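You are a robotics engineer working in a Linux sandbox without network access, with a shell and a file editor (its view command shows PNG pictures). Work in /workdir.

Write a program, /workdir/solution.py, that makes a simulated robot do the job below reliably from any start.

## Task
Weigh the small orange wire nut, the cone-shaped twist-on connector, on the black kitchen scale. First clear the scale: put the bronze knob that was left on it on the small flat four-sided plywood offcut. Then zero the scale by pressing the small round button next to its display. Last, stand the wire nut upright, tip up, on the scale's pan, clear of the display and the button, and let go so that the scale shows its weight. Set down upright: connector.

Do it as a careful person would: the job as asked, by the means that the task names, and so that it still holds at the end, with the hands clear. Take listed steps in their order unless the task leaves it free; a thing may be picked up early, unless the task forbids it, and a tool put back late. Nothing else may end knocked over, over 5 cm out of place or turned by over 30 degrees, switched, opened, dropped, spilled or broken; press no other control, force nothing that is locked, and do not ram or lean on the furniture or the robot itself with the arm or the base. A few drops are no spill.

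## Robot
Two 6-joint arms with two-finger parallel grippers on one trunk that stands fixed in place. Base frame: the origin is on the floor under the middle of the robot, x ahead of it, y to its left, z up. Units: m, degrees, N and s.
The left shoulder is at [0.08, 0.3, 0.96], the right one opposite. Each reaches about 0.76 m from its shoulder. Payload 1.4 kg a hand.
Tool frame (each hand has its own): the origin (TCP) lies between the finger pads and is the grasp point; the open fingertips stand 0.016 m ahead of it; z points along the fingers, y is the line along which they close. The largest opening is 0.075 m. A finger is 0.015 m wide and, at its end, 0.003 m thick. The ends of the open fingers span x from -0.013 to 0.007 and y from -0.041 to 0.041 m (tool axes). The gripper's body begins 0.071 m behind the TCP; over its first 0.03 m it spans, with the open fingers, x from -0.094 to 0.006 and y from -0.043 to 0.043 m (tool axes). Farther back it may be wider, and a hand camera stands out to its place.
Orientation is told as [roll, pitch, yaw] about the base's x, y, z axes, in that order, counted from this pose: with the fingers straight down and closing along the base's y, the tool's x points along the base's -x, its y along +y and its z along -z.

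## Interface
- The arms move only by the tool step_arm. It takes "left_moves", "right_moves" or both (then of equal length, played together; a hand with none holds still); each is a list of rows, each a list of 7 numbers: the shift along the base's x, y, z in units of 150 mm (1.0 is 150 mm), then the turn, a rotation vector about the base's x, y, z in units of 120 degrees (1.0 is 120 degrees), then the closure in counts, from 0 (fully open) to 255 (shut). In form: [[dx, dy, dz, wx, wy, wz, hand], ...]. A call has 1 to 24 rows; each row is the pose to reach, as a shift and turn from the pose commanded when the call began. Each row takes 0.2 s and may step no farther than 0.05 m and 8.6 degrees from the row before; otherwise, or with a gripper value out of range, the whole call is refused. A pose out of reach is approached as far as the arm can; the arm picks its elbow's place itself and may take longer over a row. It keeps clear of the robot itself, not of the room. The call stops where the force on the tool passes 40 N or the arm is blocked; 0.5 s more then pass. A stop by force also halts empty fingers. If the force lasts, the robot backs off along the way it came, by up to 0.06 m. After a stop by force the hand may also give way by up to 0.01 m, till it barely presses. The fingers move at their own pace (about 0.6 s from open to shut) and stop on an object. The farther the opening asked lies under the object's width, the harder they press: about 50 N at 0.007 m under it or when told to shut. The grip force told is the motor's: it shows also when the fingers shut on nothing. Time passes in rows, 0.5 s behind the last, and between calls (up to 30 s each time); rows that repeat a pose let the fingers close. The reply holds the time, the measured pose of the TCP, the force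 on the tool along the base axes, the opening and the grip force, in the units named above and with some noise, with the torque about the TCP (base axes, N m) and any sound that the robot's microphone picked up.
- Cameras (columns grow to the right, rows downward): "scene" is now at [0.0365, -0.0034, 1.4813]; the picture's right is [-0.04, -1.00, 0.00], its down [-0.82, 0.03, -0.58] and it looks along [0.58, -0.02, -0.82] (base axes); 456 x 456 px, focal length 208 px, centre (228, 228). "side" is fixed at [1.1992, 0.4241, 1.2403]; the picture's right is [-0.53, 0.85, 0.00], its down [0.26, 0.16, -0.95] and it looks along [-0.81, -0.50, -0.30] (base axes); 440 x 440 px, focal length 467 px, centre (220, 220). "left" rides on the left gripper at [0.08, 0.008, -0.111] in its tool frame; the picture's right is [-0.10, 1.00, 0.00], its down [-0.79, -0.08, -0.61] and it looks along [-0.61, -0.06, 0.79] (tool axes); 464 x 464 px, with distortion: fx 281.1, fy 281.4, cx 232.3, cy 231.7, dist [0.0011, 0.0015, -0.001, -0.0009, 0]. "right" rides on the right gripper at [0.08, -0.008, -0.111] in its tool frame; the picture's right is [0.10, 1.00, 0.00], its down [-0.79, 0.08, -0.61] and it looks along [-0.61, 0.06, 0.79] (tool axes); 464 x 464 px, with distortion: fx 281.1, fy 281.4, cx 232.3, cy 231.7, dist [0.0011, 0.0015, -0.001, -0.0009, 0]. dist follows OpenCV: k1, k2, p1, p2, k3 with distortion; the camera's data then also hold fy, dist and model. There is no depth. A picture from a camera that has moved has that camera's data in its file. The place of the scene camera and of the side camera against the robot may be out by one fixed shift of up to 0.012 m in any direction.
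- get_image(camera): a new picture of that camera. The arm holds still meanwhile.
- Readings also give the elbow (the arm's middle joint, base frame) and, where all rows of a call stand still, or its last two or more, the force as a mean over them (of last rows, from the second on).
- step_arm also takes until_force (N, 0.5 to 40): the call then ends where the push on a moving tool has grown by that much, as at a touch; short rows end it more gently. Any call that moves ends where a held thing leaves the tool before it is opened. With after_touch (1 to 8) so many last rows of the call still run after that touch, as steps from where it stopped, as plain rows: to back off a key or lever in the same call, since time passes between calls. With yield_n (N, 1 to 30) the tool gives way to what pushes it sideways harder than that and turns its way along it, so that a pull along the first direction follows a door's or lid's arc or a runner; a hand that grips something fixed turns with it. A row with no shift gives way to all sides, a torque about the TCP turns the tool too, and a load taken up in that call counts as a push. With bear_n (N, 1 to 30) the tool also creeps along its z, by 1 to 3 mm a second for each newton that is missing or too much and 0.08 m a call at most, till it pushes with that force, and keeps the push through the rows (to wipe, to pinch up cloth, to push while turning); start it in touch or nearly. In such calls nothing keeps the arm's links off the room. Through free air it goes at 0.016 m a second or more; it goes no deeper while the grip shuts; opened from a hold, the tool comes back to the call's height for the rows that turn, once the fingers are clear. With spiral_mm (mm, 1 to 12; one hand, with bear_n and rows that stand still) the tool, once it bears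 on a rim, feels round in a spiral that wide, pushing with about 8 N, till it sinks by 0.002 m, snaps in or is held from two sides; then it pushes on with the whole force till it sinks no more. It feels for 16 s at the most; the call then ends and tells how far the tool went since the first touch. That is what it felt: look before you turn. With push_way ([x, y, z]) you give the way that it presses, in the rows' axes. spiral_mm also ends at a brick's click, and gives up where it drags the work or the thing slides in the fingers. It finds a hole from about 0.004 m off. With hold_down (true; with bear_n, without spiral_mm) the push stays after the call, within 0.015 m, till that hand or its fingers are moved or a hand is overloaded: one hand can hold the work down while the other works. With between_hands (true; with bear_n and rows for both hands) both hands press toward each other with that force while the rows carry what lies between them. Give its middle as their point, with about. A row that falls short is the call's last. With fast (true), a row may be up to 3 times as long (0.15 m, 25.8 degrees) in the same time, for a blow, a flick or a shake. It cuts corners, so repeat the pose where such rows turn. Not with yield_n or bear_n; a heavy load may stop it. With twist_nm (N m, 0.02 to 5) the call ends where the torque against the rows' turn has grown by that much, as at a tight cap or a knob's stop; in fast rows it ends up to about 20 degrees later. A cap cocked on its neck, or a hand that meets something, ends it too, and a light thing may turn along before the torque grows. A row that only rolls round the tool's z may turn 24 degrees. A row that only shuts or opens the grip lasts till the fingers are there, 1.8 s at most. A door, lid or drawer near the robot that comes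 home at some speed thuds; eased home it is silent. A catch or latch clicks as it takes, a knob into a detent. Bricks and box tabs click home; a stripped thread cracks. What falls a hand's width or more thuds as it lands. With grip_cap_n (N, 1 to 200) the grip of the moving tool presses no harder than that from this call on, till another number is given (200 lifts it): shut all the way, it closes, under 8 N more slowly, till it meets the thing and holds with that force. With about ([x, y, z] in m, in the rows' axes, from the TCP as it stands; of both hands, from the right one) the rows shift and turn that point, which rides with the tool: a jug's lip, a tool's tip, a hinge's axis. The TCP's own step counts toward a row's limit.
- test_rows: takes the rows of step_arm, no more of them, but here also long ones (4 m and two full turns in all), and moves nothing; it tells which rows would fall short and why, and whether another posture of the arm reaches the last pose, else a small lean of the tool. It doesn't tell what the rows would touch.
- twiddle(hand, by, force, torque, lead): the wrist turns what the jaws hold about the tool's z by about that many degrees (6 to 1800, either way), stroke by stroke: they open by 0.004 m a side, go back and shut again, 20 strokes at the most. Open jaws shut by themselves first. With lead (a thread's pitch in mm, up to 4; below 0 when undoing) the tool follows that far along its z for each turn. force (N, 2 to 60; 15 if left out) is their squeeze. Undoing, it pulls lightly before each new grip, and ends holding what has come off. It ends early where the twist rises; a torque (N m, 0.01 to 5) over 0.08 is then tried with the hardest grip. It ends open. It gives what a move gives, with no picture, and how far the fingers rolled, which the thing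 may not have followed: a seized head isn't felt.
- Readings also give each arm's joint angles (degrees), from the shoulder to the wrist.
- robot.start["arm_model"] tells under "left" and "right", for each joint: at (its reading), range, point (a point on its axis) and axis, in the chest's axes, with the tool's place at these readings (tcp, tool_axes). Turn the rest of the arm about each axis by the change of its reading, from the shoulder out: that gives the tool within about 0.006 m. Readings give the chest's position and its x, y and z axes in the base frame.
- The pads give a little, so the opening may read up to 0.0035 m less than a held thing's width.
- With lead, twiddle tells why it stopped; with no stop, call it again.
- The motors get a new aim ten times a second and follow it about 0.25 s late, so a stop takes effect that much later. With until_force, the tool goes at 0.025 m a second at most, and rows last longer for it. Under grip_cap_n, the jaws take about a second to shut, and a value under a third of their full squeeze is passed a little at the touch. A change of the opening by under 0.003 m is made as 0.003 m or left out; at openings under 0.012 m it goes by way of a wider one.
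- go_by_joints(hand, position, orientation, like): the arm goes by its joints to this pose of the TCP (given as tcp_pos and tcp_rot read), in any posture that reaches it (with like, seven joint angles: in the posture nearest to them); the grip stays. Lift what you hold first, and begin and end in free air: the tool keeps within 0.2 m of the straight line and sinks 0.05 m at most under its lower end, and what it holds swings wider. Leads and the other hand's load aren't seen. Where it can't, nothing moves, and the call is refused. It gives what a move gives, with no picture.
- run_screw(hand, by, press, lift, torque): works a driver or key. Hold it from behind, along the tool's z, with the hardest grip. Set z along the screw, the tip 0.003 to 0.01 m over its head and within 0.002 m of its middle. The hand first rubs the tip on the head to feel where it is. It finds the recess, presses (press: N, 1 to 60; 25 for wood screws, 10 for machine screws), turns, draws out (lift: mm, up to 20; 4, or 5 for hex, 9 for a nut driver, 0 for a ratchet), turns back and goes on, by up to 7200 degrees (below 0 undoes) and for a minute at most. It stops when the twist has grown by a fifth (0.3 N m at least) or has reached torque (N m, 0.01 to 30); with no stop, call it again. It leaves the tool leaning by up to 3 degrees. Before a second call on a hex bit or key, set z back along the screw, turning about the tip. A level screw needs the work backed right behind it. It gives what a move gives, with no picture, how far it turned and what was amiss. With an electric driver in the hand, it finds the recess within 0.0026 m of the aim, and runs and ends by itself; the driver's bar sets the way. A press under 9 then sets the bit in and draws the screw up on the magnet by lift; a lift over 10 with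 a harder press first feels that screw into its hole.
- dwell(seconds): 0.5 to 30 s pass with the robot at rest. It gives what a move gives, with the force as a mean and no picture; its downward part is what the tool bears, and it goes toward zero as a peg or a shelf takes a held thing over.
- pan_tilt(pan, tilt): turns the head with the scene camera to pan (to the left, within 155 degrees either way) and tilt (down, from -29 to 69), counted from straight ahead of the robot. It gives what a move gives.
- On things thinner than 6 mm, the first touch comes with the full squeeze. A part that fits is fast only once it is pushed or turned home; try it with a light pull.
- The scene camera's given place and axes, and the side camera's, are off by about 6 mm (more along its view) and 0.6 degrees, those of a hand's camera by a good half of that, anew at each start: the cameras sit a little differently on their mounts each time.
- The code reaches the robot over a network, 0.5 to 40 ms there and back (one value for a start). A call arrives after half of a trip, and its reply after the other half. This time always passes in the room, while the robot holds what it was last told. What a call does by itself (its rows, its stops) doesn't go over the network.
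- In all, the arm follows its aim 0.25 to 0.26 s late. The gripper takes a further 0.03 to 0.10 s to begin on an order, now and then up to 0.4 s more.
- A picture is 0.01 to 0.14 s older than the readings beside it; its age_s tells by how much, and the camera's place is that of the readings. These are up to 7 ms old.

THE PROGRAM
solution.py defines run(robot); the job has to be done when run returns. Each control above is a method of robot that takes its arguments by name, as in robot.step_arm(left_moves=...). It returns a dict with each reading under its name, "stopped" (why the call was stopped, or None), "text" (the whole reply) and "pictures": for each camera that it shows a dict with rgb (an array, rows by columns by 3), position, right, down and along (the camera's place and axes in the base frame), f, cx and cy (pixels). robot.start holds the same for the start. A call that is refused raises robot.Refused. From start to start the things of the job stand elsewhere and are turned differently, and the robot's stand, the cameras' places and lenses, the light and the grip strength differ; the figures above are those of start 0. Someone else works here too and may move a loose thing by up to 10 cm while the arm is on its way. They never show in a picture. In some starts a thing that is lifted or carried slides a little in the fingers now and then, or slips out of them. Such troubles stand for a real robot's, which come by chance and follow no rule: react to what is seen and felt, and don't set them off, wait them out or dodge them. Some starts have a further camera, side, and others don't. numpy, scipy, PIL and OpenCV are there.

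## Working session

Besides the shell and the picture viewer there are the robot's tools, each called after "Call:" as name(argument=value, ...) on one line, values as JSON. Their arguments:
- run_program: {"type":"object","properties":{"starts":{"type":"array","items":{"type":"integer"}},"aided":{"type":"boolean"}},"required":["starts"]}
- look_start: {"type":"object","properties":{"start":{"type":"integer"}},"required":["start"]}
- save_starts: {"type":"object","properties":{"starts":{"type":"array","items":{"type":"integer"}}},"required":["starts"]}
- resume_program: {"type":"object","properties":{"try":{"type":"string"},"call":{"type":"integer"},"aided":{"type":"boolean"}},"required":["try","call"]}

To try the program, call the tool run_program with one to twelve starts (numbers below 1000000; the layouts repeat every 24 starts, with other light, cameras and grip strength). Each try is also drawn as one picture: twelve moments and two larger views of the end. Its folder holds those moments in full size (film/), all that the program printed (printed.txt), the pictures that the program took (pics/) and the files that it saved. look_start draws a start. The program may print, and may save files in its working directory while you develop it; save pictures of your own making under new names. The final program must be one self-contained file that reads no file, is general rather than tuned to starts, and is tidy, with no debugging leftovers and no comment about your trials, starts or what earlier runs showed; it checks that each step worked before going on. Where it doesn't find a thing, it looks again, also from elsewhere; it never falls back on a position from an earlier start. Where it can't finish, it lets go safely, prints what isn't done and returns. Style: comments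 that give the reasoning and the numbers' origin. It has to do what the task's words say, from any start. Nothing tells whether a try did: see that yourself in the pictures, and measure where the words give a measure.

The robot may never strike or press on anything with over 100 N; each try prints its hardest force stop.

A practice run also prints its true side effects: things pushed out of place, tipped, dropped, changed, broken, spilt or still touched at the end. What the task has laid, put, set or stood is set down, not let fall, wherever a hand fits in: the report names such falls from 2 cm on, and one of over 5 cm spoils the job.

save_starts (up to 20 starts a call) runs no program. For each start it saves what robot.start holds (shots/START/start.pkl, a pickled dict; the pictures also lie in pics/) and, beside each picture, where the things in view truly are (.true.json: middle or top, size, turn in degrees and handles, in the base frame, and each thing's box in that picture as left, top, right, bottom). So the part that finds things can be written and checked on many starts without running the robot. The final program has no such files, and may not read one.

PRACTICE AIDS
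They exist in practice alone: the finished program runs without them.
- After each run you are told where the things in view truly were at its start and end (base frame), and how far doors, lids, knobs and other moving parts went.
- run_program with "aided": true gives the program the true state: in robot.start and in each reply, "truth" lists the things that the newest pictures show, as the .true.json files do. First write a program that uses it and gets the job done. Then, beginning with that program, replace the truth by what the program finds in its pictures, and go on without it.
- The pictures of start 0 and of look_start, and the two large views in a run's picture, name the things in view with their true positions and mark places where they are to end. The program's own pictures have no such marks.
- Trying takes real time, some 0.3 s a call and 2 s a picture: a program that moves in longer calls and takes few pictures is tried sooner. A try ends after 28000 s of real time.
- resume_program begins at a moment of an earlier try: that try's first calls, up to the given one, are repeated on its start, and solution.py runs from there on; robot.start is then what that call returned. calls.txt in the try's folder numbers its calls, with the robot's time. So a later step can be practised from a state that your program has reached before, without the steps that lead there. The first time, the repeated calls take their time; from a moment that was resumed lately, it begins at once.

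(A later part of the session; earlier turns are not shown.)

View /workdir/v/m.png

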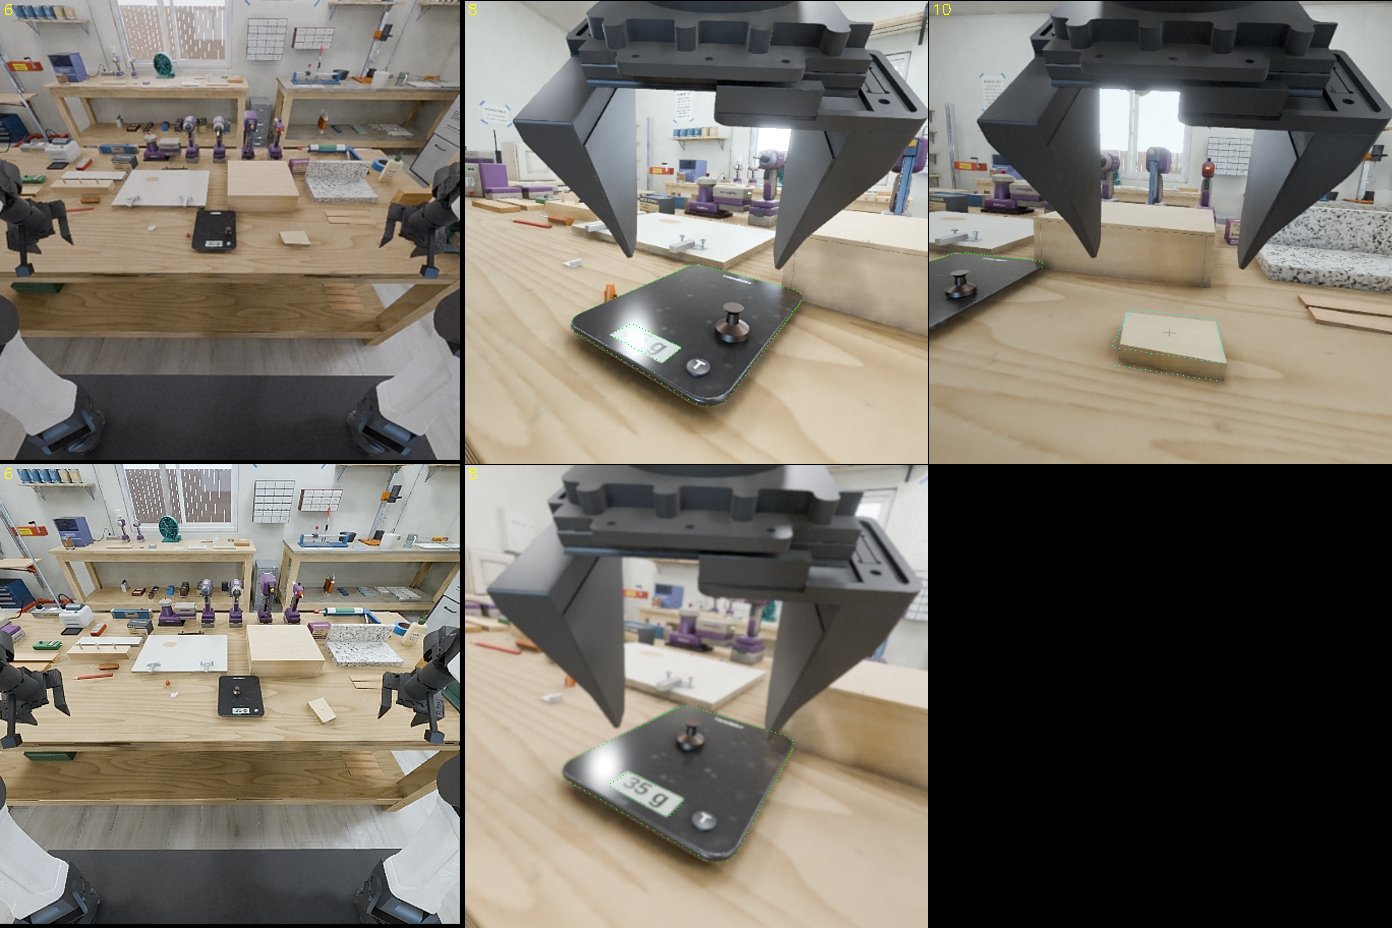

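```bash
cd /workdir && cat build.sh && wc -l src/*.py && cat src/a_base.py src/b_vision.py
```

```text
#!/bin/sh
# usage: build.sh [extra files]; always appends the dev logger
cd /workdir && cat src/[a-y]_*.py "$@" dev.py > solution.py && python -m py_compile solution.py
   84 src/a_base.py
  199 src/b_vision.py
  161 src/c_find.py
  217 src/d_arm.py
  360 src/e_job.py
 1021 total
"""Weigh the wire nut: knob from the scale onto the offcut, tare, nut upright onto the pan.

The arms' readings are off by up to 6 degrees and 25 mm, so the scale serves as the landmark.
The head camera gives the rough layout. Each hand picture is then matched to the scale's
outline, which tells where that hand truly is, and to the outline of the thing to be handled.
Lengths are in metres and angles in degrees, unless a name or comment says otherwise.
"""
from itertools import product

import cv2
import numpy as np
from scipy import ndimage
from scipy.spatial.transform import Rotation

MM = 0.001
UP = np.array([0.0, 0.0, 1.0])

# Sizes of the things, as measured in close pictures.
SCALE_HALF = np.array([110, 85]) * MM       # the scale's x runs from the display to the far end
SCALE_HEIGHT = 18 * MM
SCALE_CORNER, SCALE_PLATE = 18 * MM, 5.5 * MM
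DISPLAY_AT, DISPLAY_HALF = np.array([-86.5, -0.5, 0]) * MM, np.array([12.3, 31]) * MM
BUTTON_AT, BUTTON_RADIUS = np.array([-86, -55, 3]) * MM, 9 * MM
PAN_AT, PAN_HALF = np.array([18, 0, 0]) * MM, np.array([70, 73]) * MM
OFFCUT_HALF, OFFCUT_HEIGHT = np.array([50, 37.5]) * MM, 18 * MM
# Knob and nut are turned shapes: (height, radius) from the foot upward.
KNOB = np.array([(2, 16), (8, 15.2), (13, 5.8), (23, 5), (27, 8.8)]) * MM   # a chamfer hides its lowest 2 mm
NUT = np.array([(0, 8), (25, 4)]) * MM
# Only a first guess at a workbench's height; the scale's size in the picture settles it.
BENCH_GUESS = 0.88


class Failure(Exception):
    """A step that could not be done."""


def unit(v):
    return v / (np.linalg.norm(v, axis=-1, keepdims=True) + 1e-12)


def turn(vector):
    """Matrix of a rotation vector given in radians."""
    return cv2.Rodrigues(np.asarray(vector, float))[0]


def turn_between(a, b):
    """Rotation vector (radians, base axes) that takes the axes a to the axes b."""
    return Rotation.from_matrix(b @ a.T).as_rotvec()


def about_z(degrees):
    return turn(np.radians(degrees) * UP)


def grid(half_x, half_y, step):
    """Level points that fill a rectangle around the origin."""
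    xs, ys = (np.linspace(-h, h, 2 * int(h / step) + 1) for h in (half_x, half_y))
    return np.array([(x, y, 0.0) for x in xs for y in ys])


class Slab:
    """A flat box on the bench, known by the middle of its top face and its yaw."""

    def __init__(self, top, yaw, half):
        self.top, self.yaw, self.half = np.array(top, float), float(yaw), half
        self.axes = about_z(yaw)

    def to_world(self, points):
        return self.top + points @ self.axes.T

    def to_local(self, points):
        return (points - self.top) @ self.axes

    def outside(self, points):
        """How far points lie outside the edge, seen from above; negative inside."""
        over = np.abs(self.to_local(points)[..., :2]) - self.half
        return np.linalg.norm(np.maximum(over, 0), axis=-1) + np.minimum(over.max(-1), 0)

    def distance(self, points):
        """How far points lie from the slab itself; negative inside."""
        beside, above = self.outside(points), points[..., 2] - self.top[2]
        return np.hypot(np.maximum(beside, 0), np.maximum(above, 0)) + np.minimum(np.maximum(beside, above), 0)


# ---------------------------------------------------------------- pictures and outlines

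class View:
    """One picture with its camera, and the cue images that outlines are matched to."""

    def __init__(self, shot):
        self.eye = np.array(shot["position"], float)
        self.axes = Rotation.from_matrix(np.array([shot["right"], shot["down"], shot["along"]]).T).as_matrix()
        self.focal = np.array([shot["f"], shot.get("fy", shot["f"])])
        self.centre = np.array([shot["cx"], shot["cy"]]) - 0.5    # pixel middles are whole numbers
        self.dist = np.array(shot.get("dist", np.zeros(5)), float)
        self.rgb = cv2.GaussianBlur(np.asarray(shot["rgb"], np.float32), (0, 0), 0.7)
        self.free = np.zeros(self.rgb.shape[:2], np.uint8)        # 1 where the own hand hides nothing
        self.free[3:-3, 3:-3] = 1

    def project(self, points, eye=None, axes=None):
        local = (points - (self.eye if eye is None else eye)) @ (self.axes if axes is None else axes)
        flat = np.clip(local[..., :2] / np.maximum(local[..., 2:], MM), -3, 3)
        x, y = flat[..., 0], flat[..., 1]
        r2 = x * x + y * y
        k1, k2, p1, p2, _ = self.dist
        bent = flat * (1 + k1 * r2 + k2 * r2 * r2)[..., None] + np.stack(
            [2 * p1 * x * y + p2 * (r2 + 2 * x * x), p1 * (r2 + 2 * y * y) + 2 * p2 * x * y], -1)
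        return bent * self.focal + self.centre

    def rays(self, pixels):
        """Directions through pixels, in the camera's own axes."""
        matrix = np.array([[self.focal[0], 0, self.centre[0]], [0, self.focal[1], self.centre[1]], [0, 0, 1]])
        flat = cv2.undistortPoints(np.array(pixels, float).reshape(-1, 1, 2), matrix, self.dist)[:, 0]
        return np.c_[flat, np.ones(len(flat))]

    def on_level(self, pixel, height):
        """Where a pixel's ray meets a level plane; None if it doesn't."""
        ray = self.axes @ self.rays(pixel)[0]
        length = (height - self.eye[2]) / ray[2]
        return self.eye + length * ray if length > 0 else None

    def shows(self, pixels):
        index = np.clip(np.round(pixels), 0, np.array(self.free.shape[::-1]) - 1).astype(int)
        return self.free[index[..., 1], index[..., 0]] > 0


def sample(image, pixels):
    """Bilinear values of an image at an array of pixel positions."""
    flat = np.asarray(pixels, np.float32).reshape(-1, 2)
    padded = np.resize(flat, (-(-len(flat) // 512), 512, 2))       # remap wants a picture-shaped map
    values = cv2.remap(image, padded, None, cv2.INTER_LINEAR, borderMode=cv2.BORDER_REPLICATE)
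    return values.reshape(-1, *image.shape[2:])[:len(flat)].reshape(pixels.shape[:-1] + image.shape[2:])


class Outline:
    """Points on the edges of a thing, each with the edge's direction and the way out of the thing."""

    def __init__(self, points, along, outward):
        self.points, self.along, self.outward = points, along, outward

    def __add__(self, other):
        return Outline(*(np.r_[a, b] for a, b in zip(vars(self).values(), vars(other).values())))

    def __getitem__(self, which):
        return Outline(*(a[which] for a in vars(self).values()))

    def placed(self, origin, axes):
        return Outline(origin + self.points @ axes.T, self.along @ axes.T, self.outward @ axes.T)

    def normals(self, project):
        """Unit normals of the edges in the picture, pointing out of the thing."""
        here = project(self.points)
        normal = unit((project(self.points + 0.1 * MM * self.along) - here)[:, ::-1] * [1, -1])
        out = project(self.points + 0.1 * MM * self.outward) - here
        return normal * np.where((normal * out).sum(1) < 0, -1, 1)[:, None]


def rounded_box(half, radius, step):
    """Level outline of a rectangle with round corners, around the origin."""
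    points, outward = [], []
    for side in range(4):
        axes = about_z(90 * side)
        depth, width = half[::-1] if side % 2 else half
        count = max(2, round(2 * (width - radius) / step))
        for t in (np.arange(count) + 0.5) / count * 2 - 1:
            points.append(axes @ [depth, t * (width - radius), 0])
            outward.append(axes[:, 0])
        for angle in (np.arange(4) + 0.5) * np.pi / 8 if radius > 2 * MM else ():
            outward.append(axes @ [np.cos(angle), np.sin(angle), 0])
            points.append(axes @ [depth - radius, width - radius, 0] + radius * outward[-1])
    return Outline(np.array(points), np.cross(UP, outward), np.array(outward))


def scale_outlines(scale, eye):
    """The plate's rim and the display's frame, both with "outward" leading from dark to light.

    On the near sides the black ends at the plate's lower edge, but only from above: a flat view
    shows the dark base under it. Very near points are left out, too; the rim's bevel tells there.
    """
    rim = rounded_box(SCALE_HALF, SCALE_CORNER, 6 * MM).placed(scale.top, scale.axes)
    beyond, height = ((eye - rim.points) * rim.outward).sum(1), eye[2] - scale.top[2]
    rim.points[beyond > 0, 2] -= SCALE_PLATE
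    frame = rounded_box(DISPLAY_HALF, MM, 4 * MM).placed(scale.to_world(DISPLAY_AT), scale.axes)
    frame.outward *= -1
    return rim[(height > 0.7 * beyond) & (np.linalg.norm(rim.points - eye, axis=1) > 0.08)], frame


def offcut_outline(offcut, eye):
    """The top face's edges, and the foot of the sides that face the camera."""
    top = rounded_box(OFFCUT_HALF, MM, 5 * MM).placed(offcut.top, offcut.axes)
    facing = (unit(eye - top.points) * top.outward).sum(1) > 0.1
    return top + top[facing].placed(-OFFCUT_HEIGHT * UP, np.eye(3))


def turned_outline(profile, foot, axis, eye):
    """Visible rings and flanks of a turned shape whose foot is at the origin, seen as if it were at foot."""
    toward = unit(eye - foot - axis * profile[-1, 0] / 2)
    rise = toward @ axis
    front = unit(toward - rise * axis)
    side, level = np.cross(axis, front), np.sqrt(max(1 - rise ** 2, 1e-9))
    parts = []

    def spoke(angle):
        return np.cos(angle) * front + np.sin(angle) * side

    for height, radius in profile[[0, 1, -1] if len(profile) > 2 else [0, 1]]:
        for angle in np.linspace(0, 2 * np.pi, int(1.5 * radius / MM) + 8, endpoint=False):
            away = spoke(angle) + axis * (-1 if height == profile[0, 0] else 1)
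            parts.append((height * axis + radius * spoke(angle), spoke(angle + np.pi / 2), away))
    for (z0, r0), (z1, r1) in zip(profile, profile[1:]):
        grazing = (r1 - r0) * rise / ((z1 - z0) * level)    # cosine of the angle where sight touches the band
        count = round(np.hypot(z1 - z0, r1 - r0) / (1.5 * MM))
        for angle in np.arccos(grazing) * np.array([1, -1]) if abs(grazing) < 1 else ():
            low, high = z0 * axis + r0 * spoke(angle), z1 * axis + r1 * spoke(angle)
            parts += [(low + (high - low) * (i + 0.5) / count, unit(high - low), spoke(angle)) for i in range(count)]
    outline = Outline(*map(np.array, zip(*parts)))
    # A point is hidden where its line of sight runs through the shape.
    sight = outline.points[:, None] + np.arange(1, 32)[:, None] * MM * toward
    height = sight @ axis
    radius = np.linalg.norm(sight - height[..., None] * axis, axis=-1)
    inside = radius < np.interp(height, *profile.T, left=-1, right=-1) - 0.3 * MM
    return outline[~inside.any(1)]


def edge_strength(cue, pixels, normals, offsets, signed):
    """How much like an edge (0 to 1) the cue is at offsets along each normal.

    A cue is scaled so that a step of 1 over two pixels is just clear of the grain. Where the
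    dark side is known (signed), only a rise counts; otherwise any change of colour does.
    """
    line = pixels[..., None, :] + offsets[:, None] * normals[..., None, :]
    across, along = normals[..., None, :], normals[..., None, ::-1] * [1, -1]
    rise = sample(cue, line + across) - sample(cue, line - across)
    drift = sample(cue, line + along) - sample(cue, line - along)
    if signed:
        rise = np.maximum(rise, 0)
    if cue.ndim == 3:
        rise, drift = np.linalg.norm(rise, axis=-1), np.linalg.norm(drift, axis=-1)
    return rise, np.maximum(rise ** 2 - drift ** 2, 0) / (rise ** 2 + drift ** 2 + 1)


def snap(view, parts, project, start, spread, widths, signed):
    """Fit a model's parameters to the picture's edges.

    parts is a list of (outline, cue), and project(points, x) gives pixels. The parameters x
    have a Gaussian prior around zero with the covariance spread. Each outline point is drawn to
    the edges within the next of the widths (pixels), so the fit tightens step by step.
    Returns the parameters, their covariance, the share of visible points that ended on an
    edge, and the number of visible points.
    """
    x, prior = np.array(start, float), np.linalg.inv(spread)
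    for width in widths:
        offsets = np.linspace(-2.5, 2.5, 21) * width
        information, pull, found, seen = prior.copy(), -prior @ x, 0.0, 0
        for outline, cue in parts:
            outline = outline[view.shows(project(outline.points, x))]
            if not len(outline.points):
                continue
            pixels, normals = project(outline.points, x), outline.normals(lambda p: project(p, x))
            rise, likeness = edge_strength(cue, pixels, normals, offsets, signed)
            weight = likeness * rise ** 2 * np.exp(-0.5 * (offsets / width) ** 2) + 1e-9
            gap = weight @ offsets / weight.sum(1)
            trust = (weight * likeness).sum(1) / weight.sum(1) / (1 + (gap / width) ** 2) ** 2
            slope = np.array([((project(outline.points, x + d) - pixels) * normals).sum(1)
                              for d in np.eye(len(x)) * 1e-5]).T / 1e-5
            # Neighbouring points err together, so each counts as good to 1.5 pixels at best.
            weighted = slope.T * trust / max(1.5, width) ** 2
            information += weighted @ slope
            pull += weighted @ gap
            found, seen = found + trust.sum(), seen + len(trust)
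        x = x + np.linalg.solve(information, pull)
    return x, np.linalg.inv(information), found / max(seen, 1), seen


def warm_cue(view):
    """Rises from the black plate to the wood, and hardly to the plate's glare, which is grey."""
    return view.rgb[..., 0] - 0.8 * view.rgb[..., 2]


def scale_parts(view, scale):
    return list(zip(scale_outlines(scale, view.eye), (warm_cue(view) / 6, view.rgb[..., 1] / 12)))
```

```bash
cd /workdir && cat src/c_find.py
```

```text
# ---------------------------------------------------------------- finding the things

def colour_cue(view):
    """Log colours, so that the dark knob's edges count as much as those of light wood."""
    return np.log(view.rgb + 20) / 0.08


def orange_cue(view):
    """Red over green: 0.1 to 0.3 on wood, 0.5 and more on the nut, whatever the brightness."""
    red, green, _ = cv2.split(view.rgb)
    return np.log((red + 10) / (green + 10))


def nut_cue(view):
    """High on bright orange alone: not on wood, nor on the nut's dim mirror image in the pan."""
    return (view.rgb[..., 0] - 1.3 * view.rgb[..., 1]) / 6


def bench_map(view, image, height, step):
    """The image laid out on a level plane in front of the robot, and that plane's points."""
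    xs, ys = np.arange(0.33, 1.0, step), np.arange(-0.75, 0.75, step)
    points = np.stack(np.broadcast_arrays(xs[:, None], ys, height), -1)
    return sample(image, view.project(points)), points


def peaks(score, points, count, apart):
    """Indices of the best places within the arms' reach, no two of them closer than apart."""
    from_shoulder = np.hypot(points[..., 0] - 0.08, np.abs(points[..., 1]) - 0.3)
    score, found = np.where((from_shoulder < 0.8) & (points[..., 0] > 0.4), score, -np.inf), []
    for _ in range(count):
        found.append(np.unravel_index(score.argmax(), score.shape))
        score[np.linalg.norm(points - points[found[-1]], axis=-1) < apart] = -np.inf
    return found


def rectangles(view, image, half, height, band, count):
    """Places where a rectangle of the given size is higher in the image than all four of its surroundings."""
    step = 2.5 * MM
    plan, points = bench_map(view, image, height, step)
    reach = int((np.linalg.norm(half) + band) / step) + 1
    cells = np.moveaxis(np.mgrid[-reach:reach + 1, -reach:reach + 1], 0, -1) * step
    yaws, scores = np.arange(-90, 90, 5), []
    for yaw in yaws:
        local, sides = cells @ about_z(yaw)[:2, :2], []
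        for axis, sign in ((0, 1), (0, -1), (1, 1), (1, -1)):
            over = sign * local[..., axis] - half[axis]
            beside = np.abs(local[..., 1 - axis]) < half[1 - axis] - step
            inner, outer = beside & (over < 0) & (over > -2 * band), beside & (over > 0) & (over < band)
            sides.append(cv2.filter2D(plan, -1, np.float32(inner / inner.sum() - outer / outer.sum())))
        scores.append(np.min(sides, 0) + 0.25 * np.mean(sides, 0))
    best, which = np.max(scores, 0), np.argmax(scores, 0)
    return [(best[i], Slab(points[i], yaws[which[i]], half)) for i in peaks(best, points, count, half[1])]


def fit_slab(view, slab, parts, spread, widths, signed):
    """Shift and turn a slab till its outline lies on the edges; spread is in metres and radians."""
    def project(points, x):
        return view.project(slab.top + x[:3] + (points - slab.top) @ turn(x[3] * UP).T)

    x, _, match, seen = snap(view, parts, project, np.zeros(4), np.diag(spread) ** 2, widths, signed)
    return Slab(slab.top + x[:3], slab.yaw + np.degrees(x[3]), slab.half), match, seen


def find_scale(view):
    """The scale in a head picture: a dark rectangle with the display at one end. None if there is none."""
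    warm = warm_cue(view)
    dark = -np.clip(warm / np.percentile(warm, 70), 0, 0.6)
    fits = []
    for _, rough in rectangles(view, dark, SCALE_HALF, BENCH_GUESS + SCALE_HEIGHT, 12 * MM, 3):
        for yaw in (rough.yaw, rough.yaw + 180):
            slab = Slab(rough.top, yaw, SCALE_HALF)
            fits.append(fit_slab(view, slab, scale_parts(view, slab), (0.02, 0.02, 0.02, 0.1),
                                 (2, 2, 1.5, 1, 1, 0.7, 0.7, 0.7), True))
    scale, match, _ = max(fits, key=lambda fit: fit[1] * fit[2])
    return scale if match > 0.5 else None


def fit_offcut(view, rough, spread, widths):
    """The offcut fitted to the edges near a rough place, and how well it matches (0 to 1)."""
    outline = offcut_outline(rough, view.eye)
    offcut, match, seen = fit_slab(view, rough, [(outline, 2 * colour_cue(view))],
                                   (spread, spread, 2 * MM, 15 * spread), widths, False)
    return offcut, match * min(1, 2 * seen / len(outline.points))


def offcut_guesses(view, scale):
    """Pale, plain rectangles of the offcut's size in a head picture, the likeliest first."""
    pale, guesses = np.log(cv2.split(view.rgb)[1] + 10), []
    for contrast, rough in rectangles(view, pale, OFFCUT_HALF, scale.top[2] - SCALE_HEIGHT + OFFCUT_HEIGHT, 8 * MM, 8):
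        offcut, match = fit_offcut(view, rough, 5 * MM, (1, 1, 0.7, 0.7))
        mottle = sample(pale, view.project(offcut.to_world(grid(*(OFFCUT_HALF - 8 * MM), 4 * MM)))).std()
        if scale.outside(offcut.top) > 0:
            guesses.append((match + 0.5 * min(contrast, 0.3) - max(0, mottle - 0.08), offcut))
    return [offcut for score, offcut in sorted(guesses, key=lambda guess: -guess[0]) if score > 0.4]


def nut_guesses(view, scale):
    """Small orange spots in a head picture, the likeliest first."""
    step, bench = 2 * MM, scale.top[2] - SCALE_HEIGHT
    plan, points = bench_map(view, orange_cue(view), bench + NUT[-1, 0] / 2, step)
    around = np.hypot(*np.mgrid[-13:14, -13:14]) * step
    # Measured against the most orange of its surroundings, a pencil or a handle doesn't stand out.
    spot = cv2.GaussianBlur(plan, (0, 0), 1) - cv2.dilate(plan, np.uint8((around > 22 * MM) & (around < 26 * MM)))
    return [np.r_[points[i][:2], bench] for i in peaks(spot, points, 3, 30 * MM) if spot[i] > 0.08]


def search_turned(view, profile, axis, feet, cue):
    """Among many places for a turned shape's foot, the best one of each 4 cm cell, the best first."""
    found, cells = [], np.round(feet[:, :2] / 0.04).astype(int)
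    for cell in np.unique(cells, axis=0):
        places = feet[(cells == cell).all(1)]
        outline = turned_outline(profile, places.mean(0), axis, view.eye)[::2]
        normals = outline.placed(places.mean(0), np.eye(3)).normals(view.project)
        pixels = view.project(places[:, None] + outline.points)
        likeness = edge_strength(cue, pixels, normals, np.zeros(1), False)[1][..., 0]
        score = (likeness * view.shows(pixels)).mean(1)
        found.append((score.max(), places[score.argmax()]))
    return [foot for score, foot in sorted(found, key=lambda item: -item[0])]


def fit_turned(view, profile, axis, foot, spread, cue):
    """A turned shape's foot fitted to the edges near a rough place, and how well it matches (0 to 1)."""
    outline = turned_outline(profile, foot, axis, view.eye).placed(foot, np.eye(3))
    shift, _, match, seen = snap(view, [(outline, cue)], lambda points, x: view.project(points + x), np.zeros(3),
                                 np.diag(spread) ** 2, (2, 1.5, 1, 1, 1, 0.8), False)
    return foot + shift, match * min(1, 2.5 * seen / len(outline.points))


def track_turned(view, profile, axis, foot, reach, cue):
    """The same, after a search across the line of sight; the distance then comes from the apparent size."""
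    sight = unit(foot - view.eye)
    side = unit(np.cross(UP, sight))
    across = grid(reach, 0.7 * reach, 0.8 * MM) @ np.array([side, np.cross(sight, side), sight])
    rough = search_turned(view, profile, axis, foot + across, 1.5 * cv2.GaussianBlur(cue, (0, 0), 1))
    return max((fit_turned(view, profile, axis, place, (4 * MM, 4 * MM, 3 * MM), cue)
                for place in [foot] + rough[:3]), key=lambda fit: fit[1])


def fit_camera(view, scale, spread, lost):
    """The shift and turn of a hand camera that lays the scale's outline on the picture.

    If lost, the camera may be too far off for the nearest edges to be the right ones, so the
    fit begins from the best of many poses drawn from the spread.
    """
    def project(points, x):
        return view.project(points, view.eye + x[:3], turn(x[3:]) @ view.axes)

    parts, starts, widths = scale_parts(view, scale), [np.zeros(6)], (6, 5, 4, 3, 2, 2, 1.5, 1, 1, 1)
    if lost:
        tries = np.random.default_rng(0).multivariate_normal(np.zeros(6), spread, 3000)
        score = np.zeros(len(tries))
        for outline, cue in parts:
            outline, cue = outline[::2], cv2.GaussianBlur(cue, (0, 0), 3)
            pixels, apart = np.array([project(outline.points, x) for x in tries]), 7 * outline.normals(view.project)
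            rise = sample(cue, pixels + apart) - sample(cue, pixels - apart)
            score += (np.clip(rise, -4, 4) * view.shows(pixels)).sum(1)
        starts, widths = tries[np.argsort(-score)[:10]], (10, 8) + widths
    return max((snap(view, parts, project, start, spread, widths, True) for start in starts),
               key=lambda fit: fit[2] * fit[3])
```

```bash
cd /workdir && cat src/d_arm.py
```

```text
# ---------------------------------------------------------------- one arm

FINGERS_DOWN = np.diag([-1.0, 1.0, -1.0])       # the tool's axes at roll, pitch and yaw 0
FULL_GAP = 75 * MM
# One finger's corners in tool axes, with y counted outward from its pad: a wedge, measured in the hand picture.
FINGER = np.array([(7, 0, 16), (7, 3, 16), (-4, 0, 16), (7, 6, -10), (7, 27, -65), (7, 0, -70), (-45, 0, -50)]) * MM
FINGER_APEX = np.array([6.5, 39, 15.5]) * MM    # the open finger's outermost point, as its camera sees it
CAMERA_BOX = np.array(list(product((-13, 13), (-13, 13), (-22, 0)))) * MM      # in its own axes; felt on the bench
GRIPPER_BOX = np.array(list(product((-94, 6), (-43, 43), (-101, -71)))) * MM   # from the manual
# How far each joint trails its aim (degrees), measured with slow sweeps to and fro.
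FRICTION = np.array([0.2, 0.75, 0.3, 0.25, 0.3, 0.3])
ELBOW, LEAST_BEND = 2, 31   # with a straighter elbow the arm no longer follows its rows truly
JOINT_STEP = 4.5    # degrees a row; after faster moves the links drift on for a second, unseen by the motors
# What the readings may be off by: an offset of each joint (radians) and a shift of the shoulder, which
# last, and a wobble of the tool (backlash, flex), which changes with each move.
LASTING = np.r_[np.radians([1.5, 1.5, 1.5, 2, 2, 2]), 12 * MM, 12 * MM, 12 * MM]
WOBBLE = np.r_[1.5 * MM, 2.5 * MM, 2 * MM, np.radians([0.4, 0.3, 0.4])]


class Arm:
    """Moves one hand. Poses are true ones, in the scale's world; self.error turns them into readings."""

    def __init__(self, robot, side):
        self.robot, self.side, self.sign = robot, side, 1 if side == "left" else -1
        model = robot.start["arm_model"][side]
        chest = np.array(robot.start["chest position"])
        self.used = [i for i, axis in enumerate(model["axis"]) if np.linalg.norm(axis) > 0.5]
        self.rest = np.array(model["at"], float)[self.used]
        self.limits = np.array(model["range"], float)[self.used].T + [[3], [-3]]
        self.limits[0, ELBOW] = LEAST_BEND
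        self.pivots = np.array(model["point"])[self.used] + chest
        self.hinges = unit(np.array(model["axis"], float)[self.used])
        self.rest_pose = np.array(model["tcp"]) + chest, Rotation.from_matrix(np.array(model["tool_axes"]).T).as_matrix()
        self.error, self.doubt = np.zeros(15), np.diag(np.r_[LASTING, WOBBLE]) ** 2
        # The camera as the manual gives it: tipped by 37.8 degrees toward the fingers, 5.6 degrees askew.
        self.lens = np.array([80.4, 8 * self.sign, -110.5]) * MM
        self.lens_axes = about_z(5.6 * self.sign) @ turn([0, np.radians(-37.8), 0]) @ about_z(90)
        self.lens_true = self.lens
        self.aim, self.aim_joints, self.closure = None, None, 0
        self.absorb(robot.start)

    # -- kinematics

    def forward(self, joints):
        """Position and axes of the tool at these joint angles, and the Jacobian (per radian)."""
        axes, shift, pivots, hinges = np.eye(3), np.zeros(3), [], []
        for pivot, hinge, angle in zip(self.pivots, self.hinges, np.radians(joints - self.rest)):
            pivots.append(axes @ pivot + shift)
            hinges.append(axes @ hinge)
            axes = axes @ turn(hinge * angle)
            shift = pivots[-1] - axes @ pivot
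        position = axes @ self.rest_pose[0] + shift
        return position, axes @ self.rest_pose[1], np.c_[np.cross(hinges, position - np.array(pivots)), hinges].T

    def inverse(self, position, axes, joints, offset=0.0, limits=(-360, 360)):
        """Joint angles within the limits for which joints + offset come nearest to this pose, and the miss."""
        lever = np.array([1, 1, 1, 0.1, 0.1, 0.1])      # a radian counts as 0.1 m
        joints = np.clip(joints, *limits)
        for _ in range(40):
            here, here_axes, jacobian = self.forward(joints + offset)
            miss, jacobian = np.r_[position - here, turn_between(here_axes, axes)] * lever, jacobian * lever[:, None]
            for _ in range(2):      # the second time without the joints that are at a limit
                step = np.degrees(jacobian.T @ np.linalg.solve(jacobian @ jacobian.T + 2e-5 * np.eye(6), miss))
                jacobian[:, (joints <= limits[0]) & (step < 0) | (joints >= limits[1]) & (step > 0)] = 0
            if np.abs(step).max() < 0.003:
                break
            joints = np.clip(joints + step / max(1, np.abs(step).max() / 15), *limits)
        return joints, np.linalg.norm(miss)

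    def joints_for(self, position, axes, seed=None):
        """Joint readings at which the tool truly has this pose, and the miss."""
        return self.inverse(position - self.error[6:9] - self.error[9:12], turn(-self.error[12:]) @ axes,
                            self.rest if seed is None else seed, np.degrees(self.error[:6]), self.limits)

    def pose(self):
        position, axes, _ = self.forward(self.joints + np.degrees(self.error[:6]))
        return position + self.error[6:9] + self.error[9:12], turn(self.error[12:]) @ axes

    def facing(self, point, pitch, roll=0.0, swing=0.0):
        """Tool axes that point away from the shoulder toward a point, pitched up from straight down."""
        dx, dy = (point - self.pivots[0])[:2]
        heading = np.degrees(np.arctan2(dy, dx)) + swing
        return about_z(heading) @ turn([0, -np.radians(pitch), 0]) @ FINGERS_DOWN @ about_z(roll)

    # -- moving

    def absorb(self, reply):
        """Take over the readings. The TCP is given more finely than the joints, so they are solved from it."""
        position = np.array(reply[self.side + "_tcp_pos"], float)
        axes = Rotation.from_euler("xyz", reply[self.side + "_tcp_rot"], degrees=True).as_matrix() @ FINGERS_DOWN
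        self.joints = self.inverse(position, axes, np.array(reply[self.side + "_joint angles"], float)[self.used])[0]
        self.gap = reply[self.side + "_finger_gap"]
        self.reply = reply

    def anchor(self, joints):
        """Go by the joints, which also makes the commanded pose known; rows only count from it."""
        position, axes, _ = self.forward(joints)
        like = np.zeros(7)
        like[self.used] = joints
        angles = Rotation.from_matrix(axes @ FINGERS_DOWN).as_euler("xyz", degrees=True)
        self.absorb(self.robot.go_by_joints(hand=self.side, position=position.tolist(), orientation=angles.tolist(),
                                            like=like.tolist()))
        self.aim, self.aim_joints = (position, axes), joints

    def play(self, path, **options):
        """Command a list of joint angles as rows. Returns False if the robot cut the call short."""
        poses, last = [self.aim], self.aim_joints
        for joints in path:
            ends = poses[-1], self.forward(joints)
            parts = int(max(np.linalg.norm(ends[1][0] - ends[0][0]) / 0.04, np.abs(joints - last).max() / JOINT_STEP,
                            np.degrees(np.linalg.norm(turn_between(ends[0][1], ends[1][1]))) / 7)) + 1
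            poses += [self.forward(last + (joints - last) * (i + 1) / parts)[:2] for i in range(parts)]
            last = joints
        for first in range(1, len(poses), 24):
            chunk = poses[first:first + 24]
            rows = [[*((position - self.aim[0]) / 0.15).tolist(),
                     *(np.degrees(turn_between(self.aim[1], axes)) / 120).tolist(), self.closure]
                    for position, axes in chunk]
            self.absorb(self.robot.step_arm(**{self.side + "_moves": rows}, **options))
            self.aim = chunk[-1]
            if self.reply["stopped"]:
                self.anchor(self.joints)
                return False
        self.aim_joints = path[-1]
        return True

    def move(self, position, axes, step=0.02):
        """Go straight to a pose, step metres a row, with each joint aimed ahead by its friction."""
        start, start_axes = self.pose()
        shift, spin = position - start, turn_between(start_axes, axes)
        count = int(max(np.linalg.norm(shift) / step, np.linalg.norm(spin) / (5 * step))) + 1
        joints, lead, path = self.joints, self.aim_joints - self.joints, []
        if count > 2:
            lead = np.clip(lead, -1.3 * FRICTION, 1.3 * FRICTION)
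        for share in np.arange(1, count + 1) / count:
            following = self.joints_for(start + share * shift, turn(share * spin) @ start_axes, joints)[0]
            way = np.sign(following - joints) * (np.abs(following - joints) > 0.03)
            lead = np.where(way == 0, lead, way * np.maximum(way * lead, 0.85 * FRICTION))
            joints = following
            path.append(joints + lead)
        return self.play(path + 2 * path[-1:])

    def reach(self, position, axes, step=0.02, within=1.5 * MM, tries=6):
        """Move, and correct till the readings are there. A joint that sticks is aimed farther each time."""
        for _ in range(tries):
            if not self.move(position, axes, step):
                return False
            if np.linalg.norm(self.pose()[0] - position) < within:
                break
        return True

    def grip(self, gap, force=20):
        self.closure = int(round(255 * (1 - gap / FULL_GAP)))
        self.play([self.aim_joints] * 4, grip_cap_n=force)

    # -- seeing

    def calibrate_lens(self, shot):
        """The camera sits some millimetres off its mount; the two open fingertips in its picture tell by how much."""
        view = View(shot)
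        warm = view.rgb[..., 0] - 0.6 * view.rgb[..., 2]
        apexes = FINGER_APEX * np.array([[1, -1, 1], [1, 1, 1]])
        rays = []
        for column, row in np.round(view.project(apexes, self.lens, self.lens_axes)).astype(int):
            patch = warm[row - 35:row + 65, column - 32:column + 32]
            dark = cv2.resize(patch, None, fx=4, fy=4, interpolation=cv2.INTER_CUBIC) < (
                np.percentile(patch, 5) + np.median(patch[:20])) / 2
            labels = ndimage.label(dark)[0]
            rows, columns = np.nonzero(labels == np.bincount(labels[-1], dark[-1]).argmax())
            tip = (columns[rows < rows.min() + 8].mean() + 0.5) / 4 - 0.5, rows.min() / 4 - 0.5
            rays.append(self.lens_axes @ view.rays(np.add(tip, (column - 32, row - 35)))[0])
        lengths = np.linalg.lstsq(np.c_[-rays[0], rays[1]], apexes[1] - apexes[0], rcond=None)[0]
        lens = np.mean(apexes - lengths[:, None] * rays, axis=0)
        if np.linalg.norm(lens - self.lens) < 20 * MM:
            self.lens_true = lens

    def fingers(self, gap):
        """The corners of both fingers in tool axes."""
        return [(FINGER + [0, gap / 2, 0]) * [1, sign, 1] for sign in (1, -1)]

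    def hull(self, gap):
        """Points in tool axes on what may touch first: the fingers' edges, the camera, the gripper's body."""
        fingers = [corners[a] + share * (corners[b] - corners[a]) for corners in self.fingers(gap)
                   for a, b in ((0, 2), (1, 3), (3, 4), (2, 6)) for share in (0, 0.33, 0.67, 1)]
        return np.r_[fingers, self.lens_true + CAMERA_BOX @ self.lens_axes.T, GRIPPER_BOX]

    def place_camera(self, view):
        position, axes = self.pose()
        view.eye, view.axes = position + axes @ self.lens_true, axes @ self.lens_axes

    def look(self, scale, lost=False):
        """A hand picture, with the arm's error brought up to date from the scale's outline in it."""
        view = View(self.robot.get_image(camera=self.side)["pictures"][self.side])
        hidden = np.zeros_like(view.free)
        for corners in self.fingers(self.gap):
            pixels = np.round(view.project(corners, self.lens_true, self.lens_axes)).astype(np.int32)
            cv2.fillConvexPoly(hidden, cv2.convexHull(pixels), 1)
        hidden[int(view.centre[1] + 0.3 * view.focal[1]):] = 1     # the gripper's body
        view.free[cv2.dilate(hidden, np.ones((9, 9), np.uint8)) > 0] = 0

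        fade = np.r_[np.ones(9), np.full(6, 0.7)]
        self.error = self.error * fade
        self.doubt = self.doubt * np.outer(fade, fade) + np.diag(np.r_[0.02 * LASTING, 0.7 * WOBBLE]) ** 2
        self.place_camera(view)
        position, _, jacobian = self.forward(self.joints + np.degrees(self.error[:6]))
        effect = np.c_[jacobian, np.eye(6, 3), np.eye(6)]           # of the errors on the tool's pose ...
        effect[:3] += np.cross(effect[3:].T, view.eye - position).T  # ... and so on the camera's
        spread = effect @ self.doubt @ effect.T
        change, remaining, view.match, view.seen = fit_camera(view, scale, spread, lost)
        if view.match > 0.4 and view.seen > 15 and view.eye[2] > scale.top[2] + 15 * MM:
            gain = self.doubt @ effect.T @ np.linalg.inv(spread)
            self.error = self.error + gain @ change
            self.doubt = self.doubt - gain @ (spread - remaining) @ gain.T
            self.place_camera(view)
        return view
```

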